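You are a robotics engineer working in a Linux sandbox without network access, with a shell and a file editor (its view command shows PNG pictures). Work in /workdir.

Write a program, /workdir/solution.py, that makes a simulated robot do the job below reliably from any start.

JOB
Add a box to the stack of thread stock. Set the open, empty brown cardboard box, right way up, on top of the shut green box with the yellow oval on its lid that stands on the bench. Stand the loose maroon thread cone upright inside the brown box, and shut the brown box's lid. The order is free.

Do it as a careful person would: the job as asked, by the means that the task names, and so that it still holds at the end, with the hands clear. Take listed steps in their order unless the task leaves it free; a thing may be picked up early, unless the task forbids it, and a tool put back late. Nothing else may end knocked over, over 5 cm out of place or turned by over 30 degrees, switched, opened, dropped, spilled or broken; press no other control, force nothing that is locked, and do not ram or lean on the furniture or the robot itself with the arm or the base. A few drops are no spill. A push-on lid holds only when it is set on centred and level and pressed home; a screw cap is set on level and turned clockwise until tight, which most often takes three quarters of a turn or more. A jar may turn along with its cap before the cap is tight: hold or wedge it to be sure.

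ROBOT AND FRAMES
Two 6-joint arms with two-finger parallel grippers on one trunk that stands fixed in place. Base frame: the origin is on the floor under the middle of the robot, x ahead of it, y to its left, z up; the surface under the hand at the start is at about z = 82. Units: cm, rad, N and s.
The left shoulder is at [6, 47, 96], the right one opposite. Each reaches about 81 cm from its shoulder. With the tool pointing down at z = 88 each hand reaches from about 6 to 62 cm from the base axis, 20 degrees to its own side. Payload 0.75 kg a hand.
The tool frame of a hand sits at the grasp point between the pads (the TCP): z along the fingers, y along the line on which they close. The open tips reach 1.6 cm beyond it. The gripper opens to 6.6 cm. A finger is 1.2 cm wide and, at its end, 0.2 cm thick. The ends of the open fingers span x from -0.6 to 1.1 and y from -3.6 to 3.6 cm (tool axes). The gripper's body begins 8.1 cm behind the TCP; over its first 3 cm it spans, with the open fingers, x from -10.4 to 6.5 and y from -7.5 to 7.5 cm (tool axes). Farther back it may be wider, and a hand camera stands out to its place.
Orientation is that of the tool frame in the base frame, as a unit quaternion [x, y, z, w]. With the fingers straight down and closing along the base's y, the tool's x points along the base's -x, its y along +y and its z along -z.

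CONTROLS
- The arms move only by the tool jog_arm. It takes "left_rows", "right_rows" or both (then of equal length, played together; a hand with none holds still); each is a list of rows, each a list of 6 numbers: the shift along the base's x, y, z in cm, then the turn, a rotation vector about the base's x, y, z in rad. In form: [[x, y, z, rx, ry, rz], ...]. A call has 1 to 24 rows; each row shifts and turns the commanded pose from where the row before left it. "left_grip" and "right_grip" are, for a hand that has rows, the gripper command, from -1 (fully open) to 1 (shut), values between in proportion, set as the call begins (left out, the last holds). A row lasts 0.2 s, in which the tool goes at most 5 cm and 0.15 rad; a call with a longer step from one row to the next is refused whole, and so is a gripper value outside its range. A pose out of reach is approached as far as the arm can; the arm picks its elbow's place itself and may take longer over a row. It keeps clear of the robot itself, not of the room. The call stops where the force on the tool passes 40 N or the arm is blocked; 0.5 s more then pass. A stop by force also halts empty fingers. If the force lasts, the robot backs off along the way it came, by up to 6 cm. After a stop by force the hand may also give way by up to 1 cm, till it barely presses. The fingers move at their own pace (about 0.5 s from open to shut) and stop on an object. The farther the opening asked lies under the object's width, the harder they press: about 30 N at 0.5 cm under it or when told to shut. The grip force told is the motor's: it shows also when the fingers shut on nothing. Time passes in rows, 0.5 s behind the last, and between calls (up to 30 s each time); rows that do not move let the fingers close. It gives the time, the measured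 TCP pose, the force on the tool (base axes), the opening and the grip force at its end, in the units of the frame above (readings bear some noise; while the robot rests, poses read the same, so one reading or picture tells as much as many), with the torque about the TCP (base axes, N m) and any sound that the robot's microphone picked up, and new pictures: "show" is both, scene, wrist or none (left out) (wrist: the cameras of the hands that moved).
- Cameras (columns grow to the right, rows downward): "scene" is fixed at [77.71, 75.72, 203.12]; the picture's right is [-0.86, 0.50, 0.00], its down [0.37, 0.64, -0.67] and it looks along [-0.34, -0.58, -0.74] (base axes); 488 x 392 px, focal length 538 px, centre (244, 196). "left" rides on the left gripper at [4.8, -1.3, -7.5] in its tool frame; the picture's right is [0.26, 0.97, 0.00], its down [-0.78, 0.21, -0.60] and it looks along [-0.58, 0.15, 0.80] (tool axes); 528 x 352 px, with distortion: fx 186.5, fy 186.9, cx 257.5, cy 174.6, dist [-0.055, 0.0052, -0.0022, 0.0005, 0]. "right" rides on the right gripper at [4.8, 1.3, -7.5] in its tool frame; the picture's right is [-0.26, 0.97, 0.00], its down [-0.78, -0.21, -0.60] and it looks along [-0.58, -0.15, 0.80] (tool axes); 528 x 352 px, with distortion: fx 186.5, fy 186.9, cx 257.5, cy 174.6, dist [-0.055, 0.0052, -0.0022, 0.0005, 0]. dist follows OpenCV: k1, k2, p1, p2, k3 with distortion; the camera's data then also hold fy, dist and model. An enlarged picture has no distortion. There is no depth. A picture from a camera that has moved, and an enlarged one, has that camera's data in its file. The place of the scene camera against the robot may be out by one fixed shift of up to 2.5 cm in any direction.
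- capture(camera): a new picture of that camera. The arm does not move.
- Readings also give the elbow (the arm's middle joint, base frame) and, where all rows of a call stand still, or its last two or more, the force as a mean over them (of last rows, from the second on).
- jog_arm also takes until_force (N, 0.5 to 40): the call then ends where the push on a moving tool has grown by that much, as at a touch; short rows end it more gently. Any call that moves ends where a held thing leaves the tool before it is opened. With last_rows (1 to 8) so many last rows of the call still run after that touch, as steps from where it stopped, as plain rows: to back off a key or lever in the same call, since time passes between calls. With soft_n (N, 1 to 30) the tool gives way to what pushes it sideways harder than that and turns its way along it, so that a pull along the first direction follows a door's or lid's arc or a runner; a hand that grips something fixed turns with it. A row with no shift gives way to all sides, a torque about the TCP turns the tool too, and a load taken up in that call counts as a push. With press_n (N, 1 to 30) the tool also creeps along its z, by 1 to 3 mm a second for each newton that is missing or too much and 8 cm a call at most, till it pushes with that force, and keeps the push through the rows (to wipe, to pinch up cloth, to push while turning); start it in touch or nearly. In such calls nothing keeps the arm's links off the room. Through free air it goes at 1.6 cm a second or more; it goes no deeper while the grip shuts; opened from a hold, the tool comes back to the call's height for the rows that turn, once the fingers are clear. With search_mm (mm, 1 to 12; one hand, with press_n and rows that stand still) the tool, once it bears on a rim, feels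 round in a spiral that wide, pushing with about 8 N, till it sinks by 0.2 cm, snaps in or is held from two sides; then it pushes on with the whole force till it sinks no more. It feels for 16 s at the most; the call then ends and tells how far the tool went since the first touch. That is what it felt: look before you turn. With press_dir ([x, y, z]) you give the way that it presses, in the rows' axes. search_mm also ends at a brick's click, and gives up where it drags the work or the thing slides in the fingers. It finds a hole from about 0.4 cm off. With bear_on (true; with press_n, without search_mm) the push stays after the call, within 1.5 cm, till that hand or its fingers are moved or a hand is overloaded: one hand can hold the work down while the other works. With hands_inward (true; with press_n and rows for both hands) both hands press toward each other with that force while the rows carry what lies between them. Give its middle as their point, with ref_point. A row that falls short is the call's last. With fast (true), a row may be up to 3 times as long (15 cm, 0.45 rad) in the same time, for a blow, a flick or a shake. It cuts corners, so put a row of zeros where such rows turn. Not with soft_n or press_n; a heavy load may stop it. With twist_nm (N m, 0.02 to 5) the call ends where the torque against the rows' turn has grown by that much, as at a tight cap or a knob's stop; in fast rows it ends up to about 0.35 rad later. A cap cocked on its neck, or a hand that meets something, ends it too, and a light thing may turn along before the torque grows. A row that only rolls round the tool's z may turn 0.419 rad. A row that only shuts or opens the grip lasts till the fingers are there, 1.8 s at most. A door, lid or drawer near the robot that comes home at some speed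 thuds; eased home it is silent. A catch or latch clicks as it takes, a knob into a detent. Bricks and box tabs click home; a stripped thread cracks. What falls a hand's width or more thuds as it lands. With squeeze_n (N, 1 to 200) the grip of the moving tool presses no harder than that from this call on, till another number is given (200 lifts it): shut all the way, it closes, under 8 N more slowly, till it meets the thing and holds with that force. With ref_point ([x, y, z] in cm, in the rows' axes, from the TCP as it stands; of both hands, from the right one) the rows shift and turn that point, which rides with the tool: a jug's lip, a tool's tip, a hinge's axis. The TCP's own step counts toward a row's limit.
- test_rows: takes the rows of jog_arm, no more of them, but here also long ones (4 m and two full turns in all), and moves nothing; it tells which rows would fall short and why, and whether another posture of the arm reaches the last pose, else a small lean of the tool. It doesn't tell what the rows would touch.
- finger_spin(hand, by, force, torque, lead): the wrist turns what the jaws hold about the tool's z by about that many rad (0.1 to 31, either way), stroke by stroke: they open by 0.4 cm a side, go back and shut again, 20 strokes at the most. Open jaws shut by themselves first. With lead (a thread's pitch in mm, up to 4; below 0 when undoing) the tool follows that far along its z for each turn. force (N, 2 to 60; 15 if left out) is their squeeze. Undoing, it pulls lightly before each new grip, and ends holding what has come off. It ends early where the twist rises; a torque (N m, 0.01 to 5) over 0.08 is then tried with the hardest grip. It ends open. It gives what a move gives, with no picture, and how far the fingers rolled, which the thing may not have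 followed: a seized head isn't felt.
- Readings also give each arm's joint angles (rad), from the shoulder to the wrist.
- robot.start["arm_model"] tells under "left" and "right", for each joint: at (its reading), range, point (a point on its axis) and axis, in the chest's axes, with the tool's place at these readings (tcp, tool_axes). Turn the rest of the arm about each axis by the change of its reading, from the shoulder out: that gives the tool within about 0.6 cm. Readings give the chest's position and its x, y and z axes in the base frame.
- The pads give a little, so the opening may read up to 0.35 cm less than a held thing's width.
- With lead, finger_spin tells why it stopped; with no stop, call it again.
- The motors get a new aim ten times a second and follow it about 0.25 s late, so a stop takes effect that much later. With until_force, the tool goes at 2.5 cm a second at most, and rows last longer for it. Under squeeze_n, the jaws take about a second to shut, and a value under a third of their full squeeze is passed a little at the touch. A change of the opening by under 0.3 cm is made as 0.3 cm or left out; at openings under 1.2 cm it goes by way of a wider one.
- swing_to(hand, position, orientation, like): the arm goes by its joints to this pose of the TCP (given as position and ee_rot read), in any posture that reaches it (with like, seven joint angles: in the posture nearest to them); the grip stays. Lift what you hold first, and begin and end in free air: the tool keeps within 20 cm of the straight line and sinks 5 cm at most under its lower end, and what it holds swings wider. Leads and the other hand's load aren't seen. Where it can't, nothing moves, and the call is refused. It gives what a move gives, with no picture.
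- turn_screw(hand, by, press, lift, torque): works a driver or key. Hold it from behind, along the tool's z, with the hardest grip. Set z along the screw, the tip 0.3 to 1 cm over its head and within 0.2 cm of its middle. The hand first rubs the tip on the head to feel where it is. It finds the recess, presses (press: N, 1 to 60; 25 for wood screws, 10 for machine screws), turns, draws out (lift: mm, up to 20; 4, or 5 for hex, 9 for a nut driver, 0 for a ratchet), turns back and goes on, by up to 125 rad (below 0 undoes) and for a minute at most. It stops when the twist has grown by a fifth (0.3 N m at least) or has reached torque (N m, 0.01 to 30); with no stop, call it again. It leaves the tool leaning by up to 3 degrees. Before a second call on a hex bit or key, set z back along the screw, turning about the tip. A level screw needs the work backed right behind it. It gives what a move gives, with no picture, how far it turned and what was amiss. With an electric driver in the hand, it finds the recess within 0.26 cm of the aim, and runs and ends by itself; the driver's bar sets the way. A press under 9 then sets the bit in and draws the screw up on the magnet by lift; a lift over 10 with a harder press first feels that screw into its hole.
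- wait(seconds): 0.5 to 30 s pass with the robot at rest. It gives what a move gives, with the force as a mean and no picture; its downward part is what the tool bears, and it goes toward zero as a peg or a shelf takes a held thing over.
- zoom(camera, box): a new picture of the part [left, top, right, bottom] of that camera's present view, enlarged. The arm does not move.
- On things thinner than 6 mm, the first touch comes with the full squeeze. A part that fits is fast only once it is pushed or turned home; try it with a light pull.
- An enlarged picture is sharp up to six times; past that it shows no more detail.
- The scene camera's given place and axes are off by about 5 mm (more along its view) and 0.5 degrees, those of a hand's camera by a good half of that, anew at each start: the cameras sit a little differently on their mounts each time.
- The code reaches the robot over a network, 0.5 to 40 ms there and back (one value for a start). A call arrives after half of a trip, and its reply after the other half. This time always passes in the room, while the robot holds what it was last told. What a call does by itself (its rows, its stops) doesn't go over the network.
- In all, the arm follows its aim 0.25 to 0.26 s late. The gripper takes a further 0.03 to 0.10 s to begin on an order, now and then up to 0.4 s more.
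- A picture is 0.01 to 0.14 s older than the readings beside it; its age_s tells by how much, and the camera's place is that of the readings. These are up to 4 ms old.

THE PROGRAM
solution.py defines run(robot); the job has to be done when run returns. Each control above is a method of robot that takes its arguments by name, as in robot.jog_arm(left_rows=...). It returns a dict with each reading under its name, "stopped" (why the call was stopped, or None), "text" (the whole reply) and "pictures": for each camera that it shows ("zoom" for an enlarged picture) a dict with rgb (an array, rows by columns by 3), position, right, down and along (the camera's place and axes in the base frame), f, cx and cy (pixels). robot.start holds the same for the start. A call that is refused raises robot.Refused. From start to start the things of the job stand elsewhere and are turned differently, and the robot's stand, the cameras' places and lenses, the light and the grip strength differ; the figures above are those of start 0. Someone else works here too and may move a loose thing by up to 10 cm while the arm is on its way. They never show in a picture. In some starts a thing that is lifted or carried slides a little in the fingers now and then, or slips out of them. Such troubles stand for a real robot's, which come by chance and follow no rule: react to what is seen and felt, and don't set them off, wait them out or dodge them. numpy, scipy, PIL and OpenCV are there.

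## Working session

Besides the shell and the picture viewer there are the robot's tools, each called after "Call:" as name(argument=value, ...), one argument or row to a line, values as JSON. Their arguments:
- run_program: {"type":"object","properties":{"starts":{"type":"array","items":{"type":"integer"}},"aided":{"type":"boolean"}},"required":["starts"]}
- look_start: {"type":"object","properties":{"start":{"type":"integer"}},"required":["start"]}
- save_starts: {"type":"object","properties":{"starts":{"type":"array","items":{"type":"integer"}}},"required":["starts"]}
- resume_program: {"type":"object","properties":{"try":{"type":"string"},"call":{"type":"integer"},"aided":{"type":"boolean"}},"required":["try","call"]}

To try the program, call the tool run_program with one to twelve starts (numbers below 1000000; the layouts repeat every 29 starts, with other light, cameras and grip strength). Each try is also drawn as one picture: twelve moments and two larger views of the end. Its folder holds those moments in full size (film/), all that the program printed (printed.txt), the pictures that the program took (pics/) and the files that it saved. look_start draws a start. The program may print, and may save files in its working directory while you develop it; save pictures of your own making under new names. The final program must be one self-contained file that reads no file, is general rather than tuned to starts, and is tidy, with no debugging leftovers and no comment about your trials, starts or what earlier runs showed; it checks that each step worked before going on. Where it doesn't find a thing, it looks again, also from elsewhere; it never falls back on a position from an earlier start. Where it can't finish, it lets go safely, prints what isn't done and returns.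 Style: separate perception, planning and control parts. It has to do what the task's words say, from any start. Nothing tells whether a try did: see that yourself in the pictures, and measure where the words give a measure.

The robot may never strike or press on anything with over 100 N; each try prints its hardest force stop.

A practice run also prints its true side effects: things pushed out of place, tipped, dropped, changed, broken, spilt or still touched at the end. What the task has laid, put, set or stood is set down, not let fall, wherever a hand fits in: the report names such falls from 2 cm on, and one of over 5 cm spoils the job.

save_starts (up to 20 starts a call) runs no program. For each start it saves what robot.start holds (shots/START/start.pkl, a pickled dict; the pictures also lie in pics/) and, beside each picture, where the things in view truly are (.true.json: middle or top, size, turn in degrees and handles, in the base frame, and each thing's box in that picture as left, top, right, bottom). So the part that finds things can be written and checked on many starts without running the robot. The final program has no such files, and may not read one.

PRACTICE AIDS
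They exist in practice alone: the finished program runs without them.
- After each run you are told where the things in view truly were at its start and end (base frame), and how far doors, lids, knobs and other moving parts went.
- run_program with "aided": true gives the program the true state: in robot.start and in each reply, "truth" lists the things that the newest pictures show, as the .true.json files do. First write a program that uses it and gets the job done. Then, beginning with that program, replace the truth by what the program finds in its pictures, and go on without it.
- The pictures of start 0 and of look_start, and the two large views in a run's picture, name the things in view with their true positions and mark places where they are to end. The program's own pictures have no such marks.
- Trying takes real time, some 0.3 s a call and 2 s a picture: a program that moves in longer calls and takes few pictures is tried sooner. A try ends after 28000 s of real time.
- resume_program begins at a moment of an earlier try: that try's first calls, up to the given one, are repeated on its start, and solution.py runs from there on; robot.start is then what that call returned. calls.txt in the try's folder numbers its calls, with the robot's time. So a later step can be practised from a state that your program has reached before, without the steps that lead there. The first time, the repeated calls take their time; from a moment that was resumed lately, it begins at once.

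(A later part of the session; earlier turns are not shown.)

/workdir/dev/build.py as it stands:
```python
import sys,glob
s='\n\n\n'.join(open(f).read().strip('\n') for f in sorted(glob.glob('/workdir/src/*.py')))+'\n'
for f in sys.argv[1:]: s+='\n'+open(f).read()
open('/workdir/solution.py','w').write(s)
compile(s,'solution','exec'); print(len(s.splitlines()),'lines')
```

Call:
run_program(
  starts=[200,201,202,203,204,205,206,207,208,209,210,211],
)

```text
start 200: the program ran to its end; ended at 262 s after 215 calls; force stops 0; side effects: none; picture: runs/031_start200/film.png
truly, at the start (base frame, cm): old empty box middle [56.8, -23.1, 86.8], turned -129.0 degrees; top of the Tajuleem box of red thread top [50.0, 0.0, 93.8], turned -90.0 degrees; thread cone middle [35.9, 17.3, 86.4], turned -84.0 degrees; heap box top [56.8, -23.1, 82.3], turned -129.0 degrees; lid middle [61.9, -16.8, 98.0], turned to 110.0 degrees (shut 0.0, open 130.0); thread cone middle [40.0, 2.7, 87.7], turned -90.0 degrees; thread cone middle [40.0, -2.4, 87.7], turned -53.0 degrees; lid middle [50.0, -0.6, 93.6], turned to -0.0 degrees (shut 0.0, open 130.0); Tajuleem box of red thread middle [50.0, 0.0, 87.7], turned -90.0 degrees
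truly, at the end (base frame, cm): old empty box middle [49.7, -0.1, 98.6], turned -91.0 degrees; top of the Tajuleem box of red thread top [50.0, 0.1, 93.8], turned -90.0 degrees; thread cone middle [49.0, -2.1, 98.5], turned -92.0 degrees; heap box top [49.7, -0.1, 94.1], turned -91.0 degrees; lid middle [49.7, -0.6, 103.6], turned to -0.0 degrees (shut 0.0, open 130.0); index card middle [60.5, 48.5, 82.1], turned -90.0 degrees; rubber stamp middle [61.0, 33.0, 85.9], turned -90.0 degrees
truly, parts that move: lid turns from 0 (shut) to 130 (open) degrees: 110 at the start, 110 to 110 on the way, 110 at the end; lid turns from 0 (shut) to 130 (open) degrees: -0 at the start, -0 to -0 on the way, -0 at the end; lid turns from 0 (shut) to 130 (open) degrees: 110 at the start, -0 to 111 on the way, -0 at the end; sample drawer slides from 0 (shut) to 320 (open) mm: 0 at the start, 0 to 0 on the way, 0 at the end; supplies drawer slides from 0 (shut) to 320 (open) mm: 0 at the start, 0 to 0 on the way, 0 at the end; lid turns from 0 (shut) to 130 (open) degrees: 110 at the start, 110 to 110 on the way, 110 at the end; lid turns from 0 (shut) to 130 (open) degrees: 110 at the start, 110 to 110 on the way, 110 at the end; lid turns from 0 (shut) to 130 (open) degrees: 110 at the start, 110 to 110 on the way, 110 at the end
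Done.

start 201: the program ran to its end; ended at 260 s after 213 calls; force stops 0; side effects: none; picture: runs/031_start201/film.png
truly, at the start (base frame, cm): old empty box middle [59.4, -22.3, 86.8], turned -172.0 degrees; top of the Tajuleem box of red thread top [45.0, 5.0, 93.8], turned -90.0 degrees; thread cone middle [53.0, 20.7, 86.4], turned -4.0 degrees; lid middle [67.5, -21.2, 98.0], turned to 110.0 degrees (shut 0.0, open 130.0); lid middle [45.0, 4.4, 93.6], turned to -0.0 degrees (shut 0.0, open 130.0); Tajuleem box of red thread middle [45.0, 5.0, 87.7], turned -90.0 degrees
truly, at the end (base frame, cm): old empty box middle [46.3, 5.2, 98.6], turned -91.0 degrees; thread cone middle [44.1, 3.7, 98.5], turned -37.0 degrees; lid middle [46.2, 4.7, 103.6], turned to -0.0 degrees (shut 0.0, open 130.0); index card middle [55.5, 53.5, 82.1], turned -90.0 degrees; rubber stamp middle [56.0, 38.0, 85.9], turned -90.0 degrees; stationery drawer middle [44.6, -43.0, 70.2], slid to 0.0 (shut 0.0, open 32.0)
truly, parts that move: lid turns from 0 (shut) to 130 (open) degrees: 110 at the start, 110 to 110 on the way, 110 at the end; lid turns from 0 (shut) to 130 (open) degrees: -0 at the start, -0 to -0 on the way, -0 at the end; lid turns from 0 (shut) to 130 (open) degrees: 110 at the start, -0 to 114 on the way, -0 at the end; stationery drawer slides from 0 (shut) to 320 (open) mm: 0 at the start, 0 to 0 on the way, 0 at the end; sample drawer slides from 0 (shut) to 320 (open) mm: 0 at the start, 0 to 0 on the way, 0 at the end; lid turns from 0 (shut) to 130 (open) degrees: -0 at the start, -0 to -0 on the way, -0 at the end; lid turns from 0 (shut) to 130 (open) degrees: 110 at the start, 110 to 110 on the way, 110 at the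 end; lid turns from 0 (shut) to 130 (open) degrees: 110 at the start, 110 to 110 on the way, 110 at the end
Done.

start 202: the program ran to its end; ended at 296 s after 241 calls; force stops 0; side effects: none; picture: runs/031_start202/film.png
truly, at the start (base frame, cm): old empty box middle [49.8, -17.8, 86.8], turned 151.0 degrees; top of the Tajuleem box of red thread top [45.0, 5.0, 93.8], turned -90.0 degrees; thread cone middle [32.1, 15.2, 86.4], turned 15.0 degrees; heap box top [49.8, -17.8, 82.3], turned 151.0 degrees; lid middle [56.9, -21.8, 98.0], turned to 110.0 degrees (shut 0.0, open 130.0); rubber stamp middle [56.0, 38.0, 85.9], turned -90.0 degrees; index card middle [55.5, 53.5, 82.1], turned -90.0 degrees; lid middle [45.0, 4.4, 93.6], turned to -0.0 degrees (shut 0.0, open 130.0); fresh shade label middle [64.5, 53.5, 82.2], turned -90.0 degrees; label backing card middle [64.5, 53.5, 82.1], turned -180.0 degrees; nail brush middle [57.0, 69.0, 83.7], turned -90.0 degrees; shop scale tare button middle [69.6, 61.0, 88.4], slid to -0.0 (shut 0.0, open 0.2); Tajuleem box of red thread middle [45.0, 5.0, 87.7], turned -90.0 degrees; ink pad middle [71.0, 41.0, 82.8], turned -90.0 degrees
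truly, at the end (base frame, cm): old empty box middle [44.9, 5.8, 98.6], turned -90.0 degrees; thread cone middle [41.5, 4.6, 98.5], turned 6.0 degrees; lid middle [44.9, 5.3, 103.6], turned to -0.0 degrees (shut 0.0, open 130.0); stationery drawer middle [44.6, -43.0, 70.2], slid to 0.0 (shut 0.0, open 32.0)
truly, parts that move: lid turns from 0 (shut) to 130 (open) degrees: 110 at the start, 110 to 110 on the way, 110 at the end; lid turns from 0 (shut) to 130 (open) degrees: -0 at the start, -0 to -0 on the way, -0 at the end; shop scale tare button slides from 0 (shut) to 2 (open) mm: -0 at the start, -0 to -0 on the way, -0 at the end; lid turns from 0 (shut) to 130 (open) degrees: 110 at the start, -0 to 110.4 on the way, -0 at the end; stationery drawer slides from 0 (shut) to 320 (open) mm: 0 at the start, 0 to 0 on the way, 0 at the end; sample drawer slides from 0 (shut) to 320 (open) mm: 0 at the start, 0 to 0 on the way, 0 at the end; lid turns from 0 (shut) to 130 (open) degrees: 110 at the start, 110 to 110 on the way, 110 at the end; lid turns from 0 (shut) to 130 (open) degrees: 110 at the start, 110 to 110 on the way, 110 at the end
Done.

start 203: the program ran to its end; ended at 316 s after 265 calls; force stops 0; side effects: none; picture: runs/031_start203/film.png
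truly, at the start (base frame, cm): old empty box middle [48.6, -29.2, 86.8], turned 114.0 degrees; top of the Tajuleem box of red thread top [45.0, 5.0, 93.8], turned -90.0 degrees; thread cone middle [37.8, 23.2, 86.4], turned 59.0 degrees; heap box top [48.6, -29.2, 82.3], turned 114.0 degrees; lid middle [52.0, -36.6, 98.0], turned to 110.0 degrees (shut 0.0, open 130.0); lid middle [45.0, 4.4, 93.6], turned to -0.0 degrees (shut 0.0, open 130.0); rubber stamp middle [56.0, 38.0, 85.9], turned -90.0 degrees; index card middle [55.5, 53.5, 82.1], turned -90.0 degrees; Tajuleem box of red thread middle [45.0, 5.0, 87.7], turned -90.0 degrees
truly, at the end (base frame, cm): old empty box middle [45.2, 4.8, 98.6], turned -92.0 degrees; thread cone middle [42.8, 3.4, 98.5], turned 36.0 degrees; lid middle [45.1, 4.3, 103.6], turned to -0.0 degrees (shut 0.0, open 130.0); index card middle [55.5, 53.5, 82.1], turned -90.0 degrees; nail brush middle [57.0, 69.0, 83.7], turned -90.0 degrees
truly, parts that move: lid turns from 0 (shut) to 130 (open) degrees: 110 at the start, 110 to 110 on the way, 110 at the end; lid turns from 0 (shut) to 130 (open) degrees: -0 at the start, -0 to -0 on the way, -0 at the end; lid turns from 0 (shut) to 130 (open) degrees: 110 at the start, -0 to 113.6 on the way, -0 at the end; stationery drawer slides from 0 (shut) to 320 (open) mm: 0 at the start, 0 to 0 on the way, 0 at the end; sample drawer slides from 0 (shut) to 320 (open) mm: 0 at the start, 0 to 0 on the way, 0 at the end; supplies drawer slides from 0 (shut) to 320 (open) mm: 0 at the start, 0 to 0 on the way, 0 at the end; lid turns from 0 (shut) to 130 (open) degrees: 110 at the start, 110 to 110 on the way, 110 at the end; lid turns from 0 (shut) to 130 (open) degrees: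 113.1 at the start, 113.1 to 113.1 on the way, 113.1 at the end
Done.

start 204: the program ran to its end; ended at 288 s after 243 calls; force stops 0; side effects: none; picture: runs/031_start204/film.png
truly, at the start (base frame, cm): old empty box middle [55.4, -17.3, 86.8], turned 142.0 degrees; top of the Tajuleem box of red thread top [50.0, 10.0, 93.8], turned -90.0 degrees; thread cone middle [50.9, 40.8, 86.4], turned 99.0 degrees; heap box top [55.4, -17.3, 82.3], turned 142.0 degrees; lid middle [61.8, -22.4, 98.0], turned to 110.0 degrees (shut 0.0, open 130.0); thread cone middle [40.0, 12.6, 87.7], turned -90.0 degrees; lid middle [50.0, 9.4, 93.6], turned to -0.0 degrees (shut 0.0, open 130.0); Tajuleem box of red thread middle [50.0, 10.0, 87.7], turned -90.0 degrees
truly, at the end (base frame, cm): old empty box middle [49.4, 10.2, 98.6], turned -91.0 degrees; thread cone middle [46.2, 9.8, 98.5], turned 42.0 degrees; lid middle [49.4, 9.7, 103.6], turned to -0.0 degrees (shut 0.0, open 130.0); rubber stamp middle [61.0, 43.0, 85.9], turned -90.0 degrees
truly, parts that move: lid turns from 0 (shut) to 130 (open) degrees: 110 at the start, 110 to 110 on the way, 110 at the end; lid turns from 0 (shut) to 130 (open) degrees: -0 at the start, -0 to -0 on the way, -0 at the end; lid turns from 0 (shut) to 130 (open) degrees: 110 at the start, -0 to 114.1 on the way, -0 at the end; sample drawer slides from 0 (shut) to 320 (open) mm: 0 at the start, 0 to 0 on the way, 0 at the end; supplies drawer slides from 0 (shut) to 320 (open) mm: 0 at the start, 0 to 0 on the way, 0 at the end; lid turns from 0 (shut) to 130 (open) degrees: 110.5 at the start, 110.5 to 110.5 on the way, 110.5 at the end; lid turns from 0 (shut) to 130 (open) degrees: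 110.5 at the start, 110.5 to 110.5 on the way, 110.5 at the end; lid turns from 0 (shut) to 130 (open) degrees: 110.5 at the start, 110.5 to 110.5 on the way, 110.5 at the end
Done.

start 205: the program ran to its end; ended at 301 s after 258 calls; force stops 0; side effects: none; picture: runs/031_start205/film.png
truly, at the start (base frame, cm): old empty box middle [61.5, -27.1, 86.8], turned 127.0 degrees; top of the Tajuleem box of red thread top [50.0, 5.0, 93.8], turned -90.0 degrees; thread cone middle [41.3, 20.1, 86.4], turned 101.0 degrees; lid middle [66.4, -33.6, 98.0], turned to 110.0 degrees (shut 0.0, open 130.0); thread cone middle [40.0, 7.7, 87.7], turned -90.0 degrees; lid middle [50.0, 4.4, 93.6], turned to -0.0 degrees (shut 0.0, open 130.0); Tajuleem box of red thread middle [50.0, 5.0, 87.7], turned -90.0 degrees
truly, at the end (base frame, cm): old empty box middle [49.5, 5.6, 98.6], turned -91.0 degrees; thread cone middle [47.3, 4.1, 98.5], turned 75.0 degrees; lid middle [49.5, 5.1, 103.6], turned to -0.0 degrees (shut 0.0, open 130.0)
truly, parts that move: lid turns from 0 (shut) to 130 (open) degrees: 110 at the start, 110 to 110 on the way, 110 at the end; lid turns from 0 (shut) to 130 (open) degrees: -0 at the start, -0 to -0 on the way, -0 at the end; lid turns from 0 (shut) to 130 (open) degrees: 110 at the start, -0 to 110.9 on the way, -0 at the end; sample drawer slides from 0 (shut) to 320 (open) mm: 0 at the start, 0 to 0 on the way, 0 at the end; supplies drawer slides from 0 (shut) to 320 (open) mm: 0 at the start, 0 to 0 on the way, 0 at the end; stationery drawer slides from 0 (shut) to 320 (open) mm: 0 at the start, 0 to 0 on the way, 0 at the end; lid turns from 0 (shut) to 130 (open) degrees: 110.3 at the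 start, 110.3 to 110.3 on the way, 110.3 at the end; lid turns from 0 (shut) to 130 (open) degrees: 110.3 at the start, 110.3 to 110.3 on the way, 110.3 at the end
Done.

start 206: the program ran to its end; ended at 317 s after 253 calls; force stops 0; side effects: none; picture: runs/031_start206/film.png
truly, at the start (base frame, cm): old empty box middle [60.0, -13.1, 86.8], turned -130.0 degrees; top of the Tajuleem box of red thread top [45.0, 15.0, 93.8], turned -90.0 degrees; thread cone middle [46.7, 25.8, 86.4], turned 41.0 degrees; heap box top [60.0, -13.1, 82.3], turned -130.0 degrees; lid middle [65.2, -6.8, 98.0], turned to 110.0 degrees (shut 0.0, open 130.0); lid middle [45.0, 14.4, 93.6], turned to -0.0 degrees (shut 0.0, open 130.0); thread cone middle [35.0, 17.6, 87.7], turned -90.0 degrees; Tajuleem box of red thread middle [45.0, 15.0, 87.7], turned -90.0 degrees
truly, at the end (base frame, cm): old empty box middle [45.2, 15.1, 98.6], turned -91.0 degrees; thread cone middle [45.1, 13.8, 98.5], turned 61.0 degrees; lid middle [45.2, 14.6, 103.6], turned to -0.0 degrees (shut 0.0, open 130.0); rubber stamp middle [56.0, 48.0, 85.9], turned -90.0 degrees
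truly, parts that move: lid turns from 0 (shut) to 130 (open) degrees: 110 at the start, 110 to 110 on the way, 110 at the end; lid turns from 0 (shut) to 130 (open) degrees: -0 at the start, -0 to -0 on the way, -0 at the end; lid turns from 0 (shut) to 130 (open) degrees: 110 at the start, -0 to 111.2 on the way, -0 at the end; sample drawer slides from 0 (shut) to 320 (open) mm: 0 at the start, 0 to 0 on the way, 0 at the end; stationery drawer slides from 0 (shut) to 320 (open) mm: 0 at the start, 0 to 0 on the way, 0 at the end; lid turns from 0 (shut) to 130 (open) degrees: 110 at the start, 110 to 110 on the way, 110 at the end; lid turns from 0 (shut) to 130 (open) degrees: 110 at the start, 110 to 110 on the way, 110 at the end; lid turns from 0 (shut) to 130 (open) degrees: 110 at the start, 110 to 110 on the way, 110 at the end
Done.

start 207: the program ran to its end; ended at 323 s after 278 calls; force stops 0; side effects: none; picture: runs/031_start207/film.png
truly, at the start (base frame, cm): old empty box middle [50.0, -22.9, 86.8], turned 173.0 degrees; top of the Tajuleem box of red thread top [45.0, 5.0, 93.8], turned -90.0 degrees; thread cone middle [47.0, 18.6, 86.4], turned 129.0 degrees; heap box top [50.0, -22.9, 82.3], turned 173.0 degrees; lid middle [58.1, -23.9, 98.0], turned to 110.0 degrees (shut 0.0, open 130.0); rubber stamp middle [56.0, 38.0, 85.9], turned -90.0 degrees; index card middle [55.5, 53.5, 82.1], turned -90.0 degrees; lid middle [45.0, 4.4, 93.6], turned to -0.0 degrees (shut 0.0, open 130.0); fresh shade label middle [64.5, 53.5, 82.2], turned -90.0 degrees; label backing card middle [64.5, 53.5, 82.1], turned 180.0 degrees; nail brush middle [57.0, 69.0, 83.7], turned -90.0 degrees; thread cone middle [64.0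, 27.0, 87.4], turned 20.0 degrees; shop scale tare button middle [69.7, 61.0, 88.4], slid to -0.0 (shut 0.0, open 0.2); Tajuleem box of red thread middle [45.0, 5.0, 87.7], turned -90.0 degrees; ink pad middle [71.0, 41.0, 82.8], turned -90.0 degrees; supplies drawer middle [44.7, 55.0, 70.2], slid to 0.0 (shut 0.0, open 32.0)
truly, at the end (base frame, cm): old empty box middle [45.3, 5.5, 98.6], turned -91.0 degrees; thread cone middle [42.0, 5.3, 98.5], turned 117.0 degrees; lid middle [45.2, 4.9, 103.6], turned to -0.0 degrees (shut 0.0, open 130.0); rubber stamp middle [56.0, 38.0, 85.9], turned -90.0 degrees; index card middle [55.5, 53.5, 82.1], turned -90.0 degrees
truly, parts that move: lid turns from 0 (shut) to 130 (open) degrees: 110 at the start, 110 to 110 on the way, 110 at the end; lid turns from 0 (shut) to 130 (open) degrees: -0 at the start, -0 to -0 on the way, -0 at the end; shop scale tare button slides from 0 (shut) to 2 (open) mm: -0 at the start, -0 to -0 on the way, -0 at the end; supplies drawer slides from 0 (shut) to 320 (open) mm: 0 at the start, 0 to 0 on the way, 0 at the end; lid turns from 0 (shut) to 130 (open) degrees: 110 at the start, -0 to 111.7 on the way, -0 at the end; sample drawer slides from 0 (shut) to 320 (open) mm: 0 at the start, 0 to 0 on the way, 0 at the end; lid turns from 0 (shut) to 130 (open) degrees: 110 at the start, 110 to 110 on the way, 110 at the end; lid turns from 0 (shut) to 130 (open) degrees: 110 at the start, 110 to 110 on the way, 110 at the end
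Setback: the left arm stopped: stopped in row 5 (left hand): the held thing left the tool; the commanded pose is now the measured one
Setback: the left arm stopped: stopped in row 8 (left hand): the held thing left the tool; the commanded pose is now the measured one
Done.

start 208: the program ran to its end; ended at 291 s after 246 calls; force stops 0; side effects: none; picture: runs/031_start208/film.png
truly, at the start (base frame, cm): old empty box middle [50.8, -16.5, 86.8], turned 134.0 degrees; top of the Tajuleem box of red thread top [45.0, 10.0, 93.8], turned -90.0 degrees; thread cone middle [51.8, 23.0, 86.4], turned -29.0 degrees; heap box top [50.8, -16.5, 82.3], turned 134.0 degrees; lid middle [56.4, -22.4, 98.0], turned to 110.0 degrees (shut 0.0, open 130.0); lid middle [45.0, 9.4, 93.6], turned to -0.0 degrees (shut 0.0, open 130.0); Tajuleem box of red thread middle [45.0, 10.0, 87.7], turned -90.0 degrees
truly, at the end (base frame, cm): old empty box middle [46.2, 10.2, 98.6], turned -90.0 degrees; thread cone middle [42.8, 8.9, 98.5], turned -39.0 degrees; lid middle [46.2, 9.7, 103.6], turned to -0.0 degrees (shut 0.0, open 130.0)
truly, parts that move: lid turns from 0 (shut) to 130 (open) degrees: 110 at the start, 110 to 110 on the way, 110 at the end; lid turns from 0 (shut) to 130 (open) degrees: -0 at the start, -0 to -0 on the way, -0 at the end; sample drawer slides from 0 (shut) to 320 (open) mm: 0 at the start, 0 to 0 on the way, 0 at the end; lid turns from 0 (shut) to 130 (open) degrees: -0 at the start, -0 to -0 on the way, -0 at the end; stationery drawer slides from 0 (shut) to 320 (open) mm: 0 at the start, 0 to 0 on the way, 0 at the end; lid turns from 0 (shut) to 130 (open) degrees: 110.3 at the start, 110.3 to 110.3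 on the way, 110.3 at the end; lid turns from 0 (shut) to 130 (open) degrees: 110.3 at the start, 110.3 to 110.3 on the way, 110.3 at the end; lid turns from 0 (shut) to 130 (open) degrees: 110.3 at the start, 110.3 to 110.3 on the way, 110.3 at the end
Done.

start 209: the program ran to its end; ended at 309 s after 253 calls; force stops 0; side effects: none; picture: runs/031_start209/film.png
truly, at the start (base frame, cm): old empty box middle [61.6, -18.1, 86.8], turned 154.0 degrees; top of the Tajuleem box of red thread top [45.0, 5.0, 93.8], turned -90.0 degrees; thread cone middle [55.7, 15.6, 86.4], turned -116.0 degrees; heap box top [61.6, -18.1, 82.3], turned 154.0 degrees; lid middle [68.9, -21.6, 98.0], turned to 110.0 degrees (shut 0.0, open 130.0); lid middle [45.0, 4.4, 93.6], turned to -0.0 degrees (shut 0.0, open 130.0); Tajuleem box of red thread middle [45.0, 5.0, 87.7], turned -90.0 degrees
truly, at the end (base frame, cm): old empty box middle [44.9, 5.7, 98.6], turned -93.0 degrees; thread cone middle [42.8, 5.3, 98.5], turned -105.0 degrees; lid middle [44.9, 5.1, 103.6], turned to -0.0 degrees (shut 0.0, open 130.0); rubber stamp middle [56.0, 38.0, 85.9], turned -90.0 degrees; index card middle [55.5, 53.5, 82.1], turned -90.0 degrees; stationery drawer middle [44.6, -43.0, 70.2], slid to 0.0 (shut 0.0, open 32.0); nail brush middle [57.0, 69.0, 83.7], turned -90.0 degrees
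truly, parts that move: lid turns from 0 (shut) to 130 (open) degrees: 110 at the start, 110 to 110 on the way, 110 at the end; lid turns from 0 (shut) to 130 (open) degrees: -0 at the start, -0 to -0 on the way, -0 at the end; lid turns from 0 (shut) to 130 (open) degrees: 110 at the start, -0 to 110.4 on the way, -0 at the end; stationery drawer slides from 0 (shut) to 320 (open) mm: 0 at the start, 0 to 0 on the way, 0 at the end; sample drawer slides from 0 (shut) to 320 (open) mm: 0 at the start, 0 to 0 on the way, 0 at the end; lid turns from 0 (shut) to 130 (open) degrees: -0 at the start, -0 to -0 on the way, -0 at the end; lid turns from 0 (shut) to 130 (open) degrees: -0 at the start, -0 to -0 on the way, -0 at the end; lid turns from 0 (shut) to 130 (open) degrees: 110 at the start, 110 to 110 on the way, 110 at the end
Done.

start 210: the program ran to its end; ended at 302 s after 265 calls; force stops 0; side effects: none; picture: runs/031_start210/film.png
truly, at the start (base frame, cm): old empty box middle [60.0, -23.8, 86.8], turned -127.0 degrees; top of the Tajuleem box of red thread top [50.0, 0.0, 93.8], turned -90.0 degrees; thread cone middle [39.9, 10.8, 86.4], turned 44.0 degrees; heap box top [60.0, -23.8, 82.3], turned -127.0 degrees; lid middle [64.9, -17.3, 98.0], turned to 110.0 degrees (shut 0.0, open 130.0); lid middle [50.0, -0.6, 93.6], turned to -0.0 degrees (shut 0.0, open 130.0); thread cone middle [40.0, 2.6, 87.7], turned -90.0 degrees; Tajuleem box of red thread middle [50.0, 0.0, 87.7], turned -90.0 degrees
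truly, at the end (base frame, cm): old empty box middle [52.0, 0.2, 98.6], turned -90.0 degrees; top of the Tajuleem box of red thread top [50.1, 0.0, 93.8], turned -90.0 degrees; thread cone middle [49.9, -2.0, 98.5], turned 66.0 degrees; heap box top [52.0, 0.2, 94.1], turned -90.0 degrees; lid middle [52.0, -0.3, 103.6], turned to -0.0 degrees (shut 0.0, open 130.0); index card middle [60.5, 48.5, 82.1], turned -90.0 degrees; rubber stamp middle [61.0, 33.0, 85.9], turned -90.0 degrees
truly, parts that move: lid turns from 0 (shut) to 130 (open) degrees: 110 at the start, 110 to 110 on the way, 110 at the end; lid turns from 0 (shut) to 130 (open) degrees: -0 at the start, -0 to -0 on the way, -0 at the end; lid turns from 0 (shut) to 130 (open) degrees: 110 at the start, -0 to 110.2 on the way, -0 at the end; sample drawer slides from 0 (shut) to 320 (open) mm: 0 at the start, 0 to 0 on the way, 0 at the end; supplies drawer slides from 0 (shut) to 320 (open) mm: 0 at the start, 0 to 0 on the way, 0 at the end; lid turns from 0 (shut) to 130 (open) degrees: 110 at the start, 110 to 110 on the way, 110 at the end; lid turns from 0 (shut) to 130 (open) degrees: 110 at the start, 110 to 110 on the way, 110 at the end; lid turns from 0 (shut) to 130 (open) degrees: 110 at the start, 110 to 110 on the way, 110 at the end
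Done.

start 211: the program ran to its end; ended at 342 s after 321 calls; force stops 0; side effects: none; picture: runs/031_start211/film.png
truly, at the start (base frame, cm): old empty box middle [51.0, -26.9, 86.8], turned 125.0 degrees; top of the Tajuleem box of red thread top [45.0, 0.0, 93.8], turned -90.0 degrees; thread cone middle [35.1, 27.8, 86.4], turned 19.0 degrees; heap box top [51.0, -26.9, 82.3], turned 125.0 degrees; lid middle [55.7, -33.6, 98.0], turned to 110.0 degrees (shut 0.0, open 130.0); lid middle [45.0, -0.6, 93.6], turned to -0.0 degrees (shut 0.0, open 130.0); Tajuleem box of red thread middle [45.0, 0.0, 87.7], turned -90.0 degrees; index card middle [55.5, 48.5, 82.1], turned -90.0 degrees
truly, at the end (base frame, cm): old empty box middle [40.6, 0.0, 98.6], turned -89.0 degrees; top of the Tajuleem box of red thread top [45.0, 0.0, 93.8], turned -90.0 degrees; thread cone middle [38.9, -2.3, 98.5], turned 15.0 degrees; heap box top [40.6, 0.0, 94.1], turned -89.0 degrees; lid middle [40.6, -0.5, 103.6], turned to -0.0 degrees (shut 0.0, open 130.0); index card middle [55.5, 48.5, 82.1], turned -90.0 degrees; rubber stamp middle [56.0, 33.0, 85.9], turned -90.0 degrees; nail brush middle [57.0, 64.0, 83.7], turned -90.0 degrees
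truly, parts that move: lid turns from 0 (shut) to 130 (open) degrees: 110 at the start, 110 to 110 on the way, 110 at the end; lid turns from 0 (shut) to 130 (open) degrees: -0 at the start, -0 to -0 on the way, -0 at the end; supplies drawer slides from 0 (shut) to 320 (open) mm: 0 at the start, 0 to 0 on the way, 0 at the end; lid turns from 0 (shut) to 130 (open) degrees: 110 at the start, -0 to 110 on the way, -0 at the end; stationery drawer slides from 0 (shut) to 320 (open) mm: 0 at the start, 0 to 0 on the way, 0 at the end; sample drawer slides from 0 (shut) to 320 (open) mm: 0 at the start, 0 to 0 on the way, 0 at the end; lid turns from 0 (shut) to 130 (open) degrees: 111.3 at the start, 111.3 to 111.3 on the way, 111.3 at the end; lid turns from 0 (shut) to 130 (open) degrees: 111.3 at the start, 111.3 to 111.3 on the way, 111.3 at the end
Not done: the brown box is not squarely on the green box.
```

```bash
cd /workdir; python dev/build.py dev/trace.py
```

```text
2026 lines
```

Call:
run_program(
  starts=[211,210],
  aided=true,
)

```text
start 211: the program ran to its end; ended at 339 s after 305 calls; force stops 0; side effects: rack box cone tipped; heap box tipped; picture: runs/032_start211/film.png
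truly, at the start (base frame, cm): old empty box middle [51.0, -26.9, 86.8], turned 125.0 degrees; top of the Tajuleem box of red thread top [45.0, 0.0, 93.8], turned -90.0 degrees; thread cone middle [35.1, 27.8, 86.4], turned 19.0 degrees; heap box top [51.0, -26.9, 82.3], turned 125.0 degrees; lid middle [55.7, -33.6, 98.0], turned to 110.0 degrees (shut 0.0, open 130.0); lid middle [45.0, -0.6, 93.6], turned to -0.0 degrees (shut 0.0, open 130.0); Tajuleem box of red thread middle [45.0, 0.0, 87.7], turned -90.0 degrees; index card middle [55.5, 48.5, 82.1], turned -90.0 degrees
truly, at the end (base frame, cm): old empty box middle [51.4, 14.5, 88.0], turned 158.0 degrees; top of the Tajuleem box of red thread top [45.0, 0.1, 93.8], turned -90.0 degrees; thread cone middle [44.3, 16.1, 84.2], turned 110.0 degrees; lid middle [52.2, 19.3, 88.5], turned to 0.0 degrees (shut 0.0, open 130.0); lid middle [45.0, -0.5, 93.6], turned to -0.0 degrees (shut 0.0, open 130.0); Tajuleem box of red thread middle [45.0, 0.1, 87.7], turned -90.0 degrees
truly, parts that move: lid turns from 0 (shut) to 130 (open) degrees: 110 at the start, 110 to 110 on the way, 110 at the end; lid turns from 0 (shut) to 130 (open) degrees: -0 at the start, -0 to -0 on the way, -0 at the end; supplies drawer slides from 0 (shut) to 320 (open) mm: 0 at the start, 0 to 0 on the way, 0 at the end; lid turns from 0 (shut) to 130 (open) degrees: 110 at the start, 110 to 110 on the way, 110 at the end; stationery drawer slides from 0 (shut) to 320 (open) mm: 0 at the start, 0 to 0 on the way, 0 at the end; sample drawer slides from 0 (shut) to 320 (open) mm: 0 at the start, 0 to 0 on the way, 0 at the end; lid turns from 0 (shut) to 130 (open) degrees: 111.5 at the start, 111.5 to 111.5 on the way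, 111.5 at the end; lid turns from 0 (shut) to 130 (open) degrees: 111.5 at the start, 111.5 to 111.5 on the way, 111.5 at the end
Not done: the brown box is not squarely on the green box.

start 210: the program ran to its end; ended at 277 s after 236 calls; force stops 0; side effects: none; picture: runs/032_start210/film.png
truly, at the start (base frame, cm): old empty box middle [60.0, -23.8, 86.8], turned -127.0 degrees; top of the Tajuleem box of red thread top [50.0, 0.0, 93.8], turned -90.0 degrees; thread cone middle [39.9, 10.8, 86.4], turned 44.0 degrees; heap box top [60.0, -23.8, 82.3], turned -127.0 degrees; lid middle [64.9, -17.3, 98.0], turned to 110.0 degrees (shut 0.0, open 130.0); lid middle [50.0, -0.6, 93.6], turned to -0.0 degrees (shut 0.0, open 130.0); thread cone middle [40.0, 2.6, 87.7], turned -90.0 degrees; Tajuleem box of red thread middle [50.0, 0.0, 87.7], turned -90.0 degrees
truly, at the end (base frame, cm): old empty box middle [52.0, 0.2, 98.6], turned -91.0 degrees; top of the Tajuleem box of red thread top [50.1, 0.0, 93.8], turned -90.0 degrees; thread cone middle [50.1, -1.7, 98.5], turned 62.0 degrees; heap box top [52.0, 0.2, 94.1], turned -91.0 degrees; lid middle [52.0, -0.3, 103.6], turned to -0.0 degrees (shut 0.0, open 130.0); index card middle [60.5, 48.5, 82.1], turned -90.0 degrees; rubber stamp middle [61.0, 33.0, 85.9], turned -90.0 degrees
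truly, parts that move: lid turns from 0 (shut) to 130 (open) degrees: 110 at the start, 110 to 110 on the way, 110 at the end; lid turns from 0 (shut) to 130 (open) degrees: -0 at the start, -0 to -0 on the way, -0 at the end; lid turns from 0 (shut) to 130 (open) degrees: 110 at the start, -0 to 110.2 on the way, -0 at the end; sample drawer slides from 0 (shut) to 320 (open) mm: 0 at the start, 0 to 0 on the way, 0 at the end; supplies drawer slides from 0 (shut) to 320 (open) mm: 0 at the start, 0 to 0 on the way, 0 at the end; lid turns from 0 (shut) to 130 (open) degrees: 110 at the start, 110 to 110 on the way, 110 at the end; lid turns from 0 (shut) to 130 (open) degrees: 110 at the start, 110 to 110 on the way, 110 at the end; lid turns from 0 (shut) to 130 (open) degrees: 110 at the start, 110 to 110 on the way, 110 at the end
Done.
```

View /workdir/runs/031_start211/film.png

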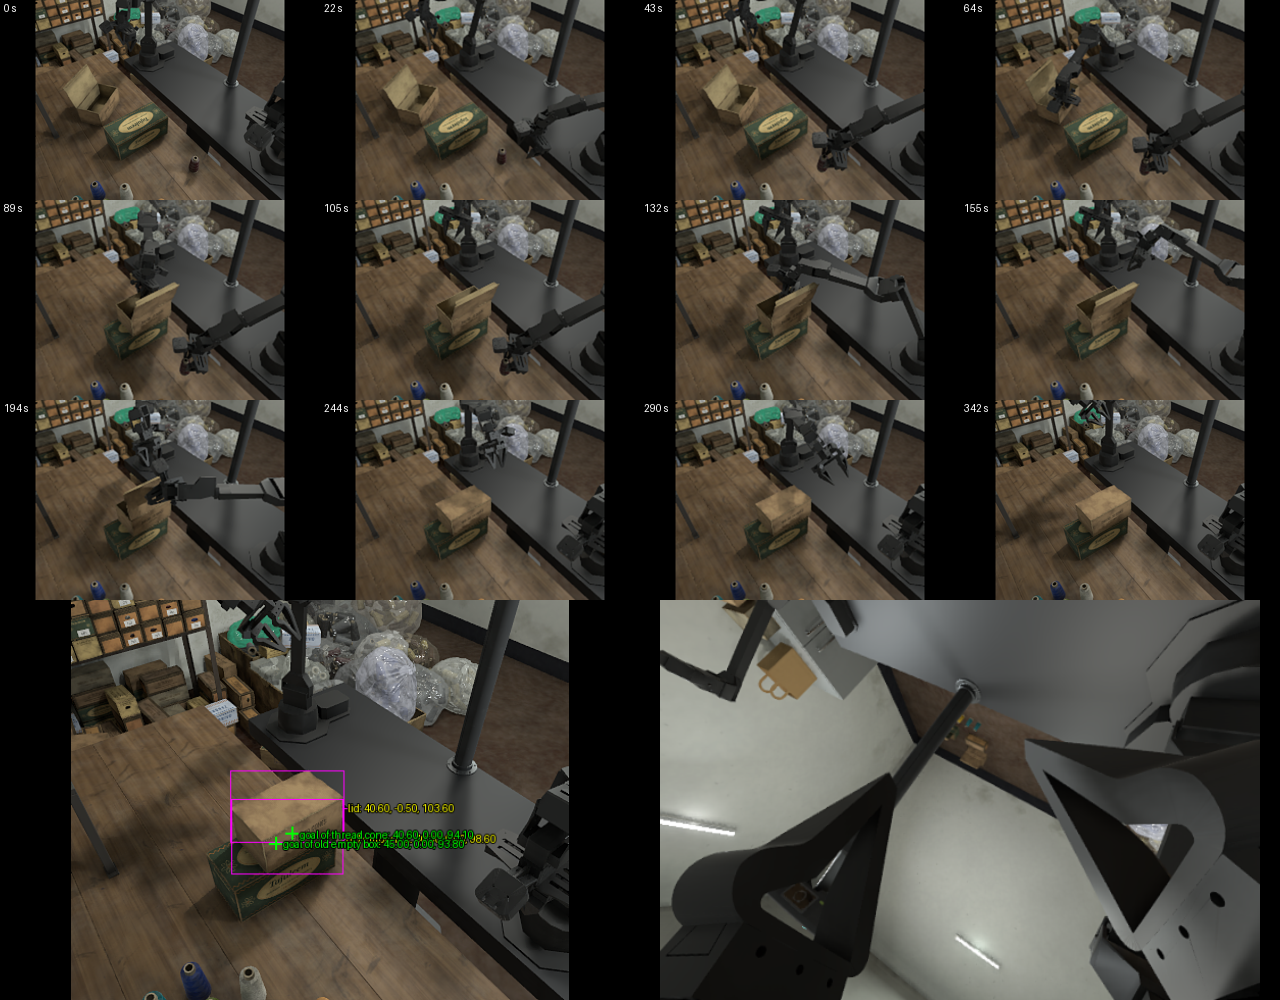

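```bash
cd /workdir; ls runs/032_start211; grep -n "square" runs/032_start211/trace.txt | head -50; tail -60 runs/032_start211/trace.txt
```

```text
calls.txt
film
film.png
fit01.jpg
fit02.jpg
fit03.jpg
fit04.jpg
fit05.jpg
fit06.jpg
fit07.jpg
fit08.jpg
fit09.jpg
fit10.jpg
fit11.jpg
fit12.jpg
fit13.jpg
fit14.jpg
fit15.jpg
fit16.jpg
fit17.jpg
fit18.jpg
fit19.jpg
fit20.jpg
fit21.jpg
fit22.jpg
fit23.jpg
fit24.jpg
fit25.jpg
fit26.jpg
fit27.jpg
fit28.jpg
fit29.jpg
fit30.jpg
fit31.jpg
fit32.jpg
fit33.jpg
fit34.jpg
fit35.jpg
fit36.jpg
fit37.jpg
fit38.jpg
fit39.jpg
fit40.jpg
fit41.jpg
fit42.jpg
fit43.jpg
fit44.jpg
fit45.jpg
fit46.jpg
jogs.txt
pics
printed.txt
rec.pkl
solution.py
trace.txt
84:203 square_up B/G[-3.4 -4.8 -0. ] y-3 t0 C/B[ 2.1 -1.8 -0.1] t0 L-0 maxtilt 1
89:226 square_up B/G[-3.2 -0.2 -0. ] y-1 t0 C/B[ 2.1 -1.9 -0.1] t0 L-0 maxtilt 0
94:244 square_up B/G[ 1.4 -0.4 -0. ] y-3 t0 C/B[ 2.  -1.9 -0.1] t0 L-0 maxtilt 0
99:271 square_up B/G[-14.4   6.4 -10.6] y-112 t90 C/B[ 7.2  1.2 -3.8] t95 L0 maxtilt 90
 88   check_cone tip [0.3 0.  4.6] W3.81 lean 25
 89   fit25 G scene 0.72/184 s0 t0.1 d[-0. -0.  0.] err[-0.6 -0.   0. ] y0 t*0 
 90   fit26 B scene 0.64/176 s0 t0.2 d[ 0.  -0.1  0. ] err[-0.7  0.   0.1] y-1 t*0 
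 90   refresh lid 110 off [-0.  -4.7 11.8] yaw 1
 90 put_cone B/G[ 0.  -4.6 -0. ] y2 t0 C/B[-27.4   1.7  -7.2] t2 L112 maxtilt 11
 90   plan spot [ 2.5 -1.5] turn 40 lean 25 room [2.5 1.4 0.8 0.7 1.4 0.7 0.7]
 97   fit27 B wrist 0.37/113 s2 t2.9 d[-0.   1.  -0.6] err[-0.6  0.8 -0.5] y-0 t*0 far0.38@15
 97       -> left err [-0.2  0.1 -0.2] y-1 skew [ 1.  -3.6  0.9]
 97   plan spot [ 2.4 -0.1] turn 40 lean 25 room [2.4 1.3 0.6 0.6 1.3 0.7 0.7]
 98   check_cone tip [0.3 0.  4.8] W3.77 lean 25
 99   fit28 B wrist 0.39/68 s1 t1.0 d[ 0.5 -0.1  0.1] err[ 0.2 -0.  -0.1] y-1 t*0 
 99       -> left err [-0.  -0.1 -0.2] y-1 skew [ 0.8 -2.6  1.4]
 99   plan spot [ 2.3 -1.6] turn 30 lean 25 room [1.8 1.5 1.  0.9 1.4 0.8 0.8]
107   creep drift 2.3 [ 0.6 -0.2 -2.1]
108   fit29 B wrist 0.37/88 s0 t0.2 d[0.2 0.  0. ] err[ 0.2 -0.1 -0.2] y-1 t*0 
108       -> left err [ 0.2 -0.1 -0.2] y-1 skew [ 0.7 -2.4  1.2]
120   set_down True at -0.1 stretch 55.0 lean 26
122   grip left -0.36 -> 4.49 | B/G[ 0.  -4.6 -0. ] y2 t0 C/B[ 2.2 -1.9 -0.1] t2 L112 => B/G[ 0.  -4.6 -0. ] y2 t0 C/B[ 2.  -1.8 -0.1] t0 L112
136 look_inside B/G[ 0.  -4.6 -0. ] y2 t0 C/B[ 2.  -1.8 -0.1] t0 L112 maxtilt 0
140   grip right -1.00 -> 6.6
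145   fit30 B wrist 0.63/147 s7 t6.3 d[-2.   0.3 -1.2] err[-1.3 -0.  -1.4] y2 t*0 
145       -> right err [-0.4 -0.7 -0.8] y-0 skew [ 1.4 -0.7 -1.8]
146   fit31 C wrist 0.52/74 s1 t0.6 d[0.  0.4 0.4] err[-0.1 -0.5 -0.5] y0 t*0 
146   fit32 C wrist 0.36/70 s1 t94.7 d[ 7.4 -3.4 -0.7] err[-0.2 -1.2 -4. ] y0 t*0 
151   fit33 G scene 0.73/184 s0 t0.1 d[ 0. -0.  0.] err[-0.6 -0.   0. ] y0 t*0 
152   fit34 B scene 0.62/176 s4 t1.0 d[-0.2  0.9 -0. ] err[-0.6  0.3  0. ] y-1 t*0 
152   refresh lid 110 off [-0.3 -4.7 11.8] yaw 1
152 shut_lid B/G[ 0.  -4.6 -0. ] y2 t0 C/B[ 2.  -1.9 -0.1] t0 L115 maxtilt 0
153   grip left 1.00 -> 0.0
156   grip right -1.00 -> 6.6
161   fit35 B wrist 0.65/78 s0 t1.5 d[0.2 0.2 0.3] err[-0.3  0.3  0.4] y-1 t*0 
161       -> right err [-0.4  0.2  0. ] y-1 skew [ 0.  -1.1 -1.2]
189   set_down True at 0.8 stretch 52.5 lean 48
191   creep drift 2.4 [0.9 0.4 2.2]
197   fit36 B wrist 0.43/51 s17 t1.3 d[-0.4  2.5  0.7] err[-0.6 -0.9  0.7] y4 t*0 
197       -> right err [-0.4 -1.   0.3] y4 skew [-1.3 -1.6 -1.5]
202   fit37 G scene 0.68/157 s0 t0.0 d[0.  0.1 0. ] err[-0.5  0.   0. ] y-0 t*0 
203   fit38 B scene 0.52/132 s3 t0.1 d[-0.3  0.9  0. ] err[-0.7 -0.2  0.1] y2 t*0 
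203   refresh lid 0 off [-3.2 -5.  11.8] yaw -1
203 square_up B/G[-3.4 -4.8 -0. ] y-3 t0 C/B[ 2.1 -1.8 -0.1] t0 L-0 maxtilt 1
204   grip left -1.00 -> 6.6
225   fit39 G scene 0.67/129 s0 t0.1 d[-0.  0.  0.] err[-0.6  0.1  0. ] y-0 t*0 
226   fit40 B scene 0.54/132 s0 t0.1 d[-0.4 -0.2  0. ] err[-0.7 -0.1  0.1] y0 t*0 
226   refresh lid 0 off [-3.  -0.4 11.8] yaw -1
226 square_up B/G[-3.2 -0.2 -0. ] y-1 t0 C/B[ 2.1 -1.9 -0.1] t0 L-0 maxtilt 0
227   grip left -1.00 -> 6.6
243   fit41 G scene 0.74/169 s0 t0.1 d[-0.  -0.1  0. ] err[-0.6 -0.   0. ] y-0 t*0 
244   fit42 B scene 0.57/133 s3 t0.1 d[-0.1 -1.1  0. ] err[-0.6 -0.1  0.1] y1 t*0 
244   refresh lid 0 off [ 1.5 -0.4 11.8] yaw -2
244 square_up B/G[ 1.4 -0.4 -0. ] y-3 t0 C/B[ 2.  -1.9 -0.1] t0 L-0 maxtilt 0
245   grip right -1.00 -> 6.6
270   fit43 G scene 0.45/148 s0 t0.1 d[0.1 0.1 0. ] err[-0.5 -0.   0. ] y-0 t*0 
271   fit44 B scene 0.44/132 s0 t0.2 d[6.8 9.2 0. ] err[-0.6 -4.2 10.7] y103 t*90 FAR near0.33
271   refresh lid 0 off [-10.2   6.3  11.8] yaw -9
271 square_up B/G[-14.4   6.4 -10.6] y-112 t90 C/B[ 7.2  1.2 -3.8] t95 L0 maxtilt 90
272   grip left -1.00 -> 6.6
304   fit45 G scene 0.49/165 s0 t0.1 d[-0.2 -0.   0. ] err[-0.7 -0.1  0. ] y-0 t*0 
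305   fit46 B scene 0.44/132 s0 t0.1 d[ 0.  11.7  0. ] err[-0.6 -4.2 10.7] y103 t*90 FAR near0.33
305   refresh lid 0 off [-10.2   6.5  11.8] yaw -8
305 END B/G[-14.4   6.4 -10.6] y-112 t90 C/B[ 7.2  1.2 -3.8] t95 L0 maxtilt 90 cpu 32
```

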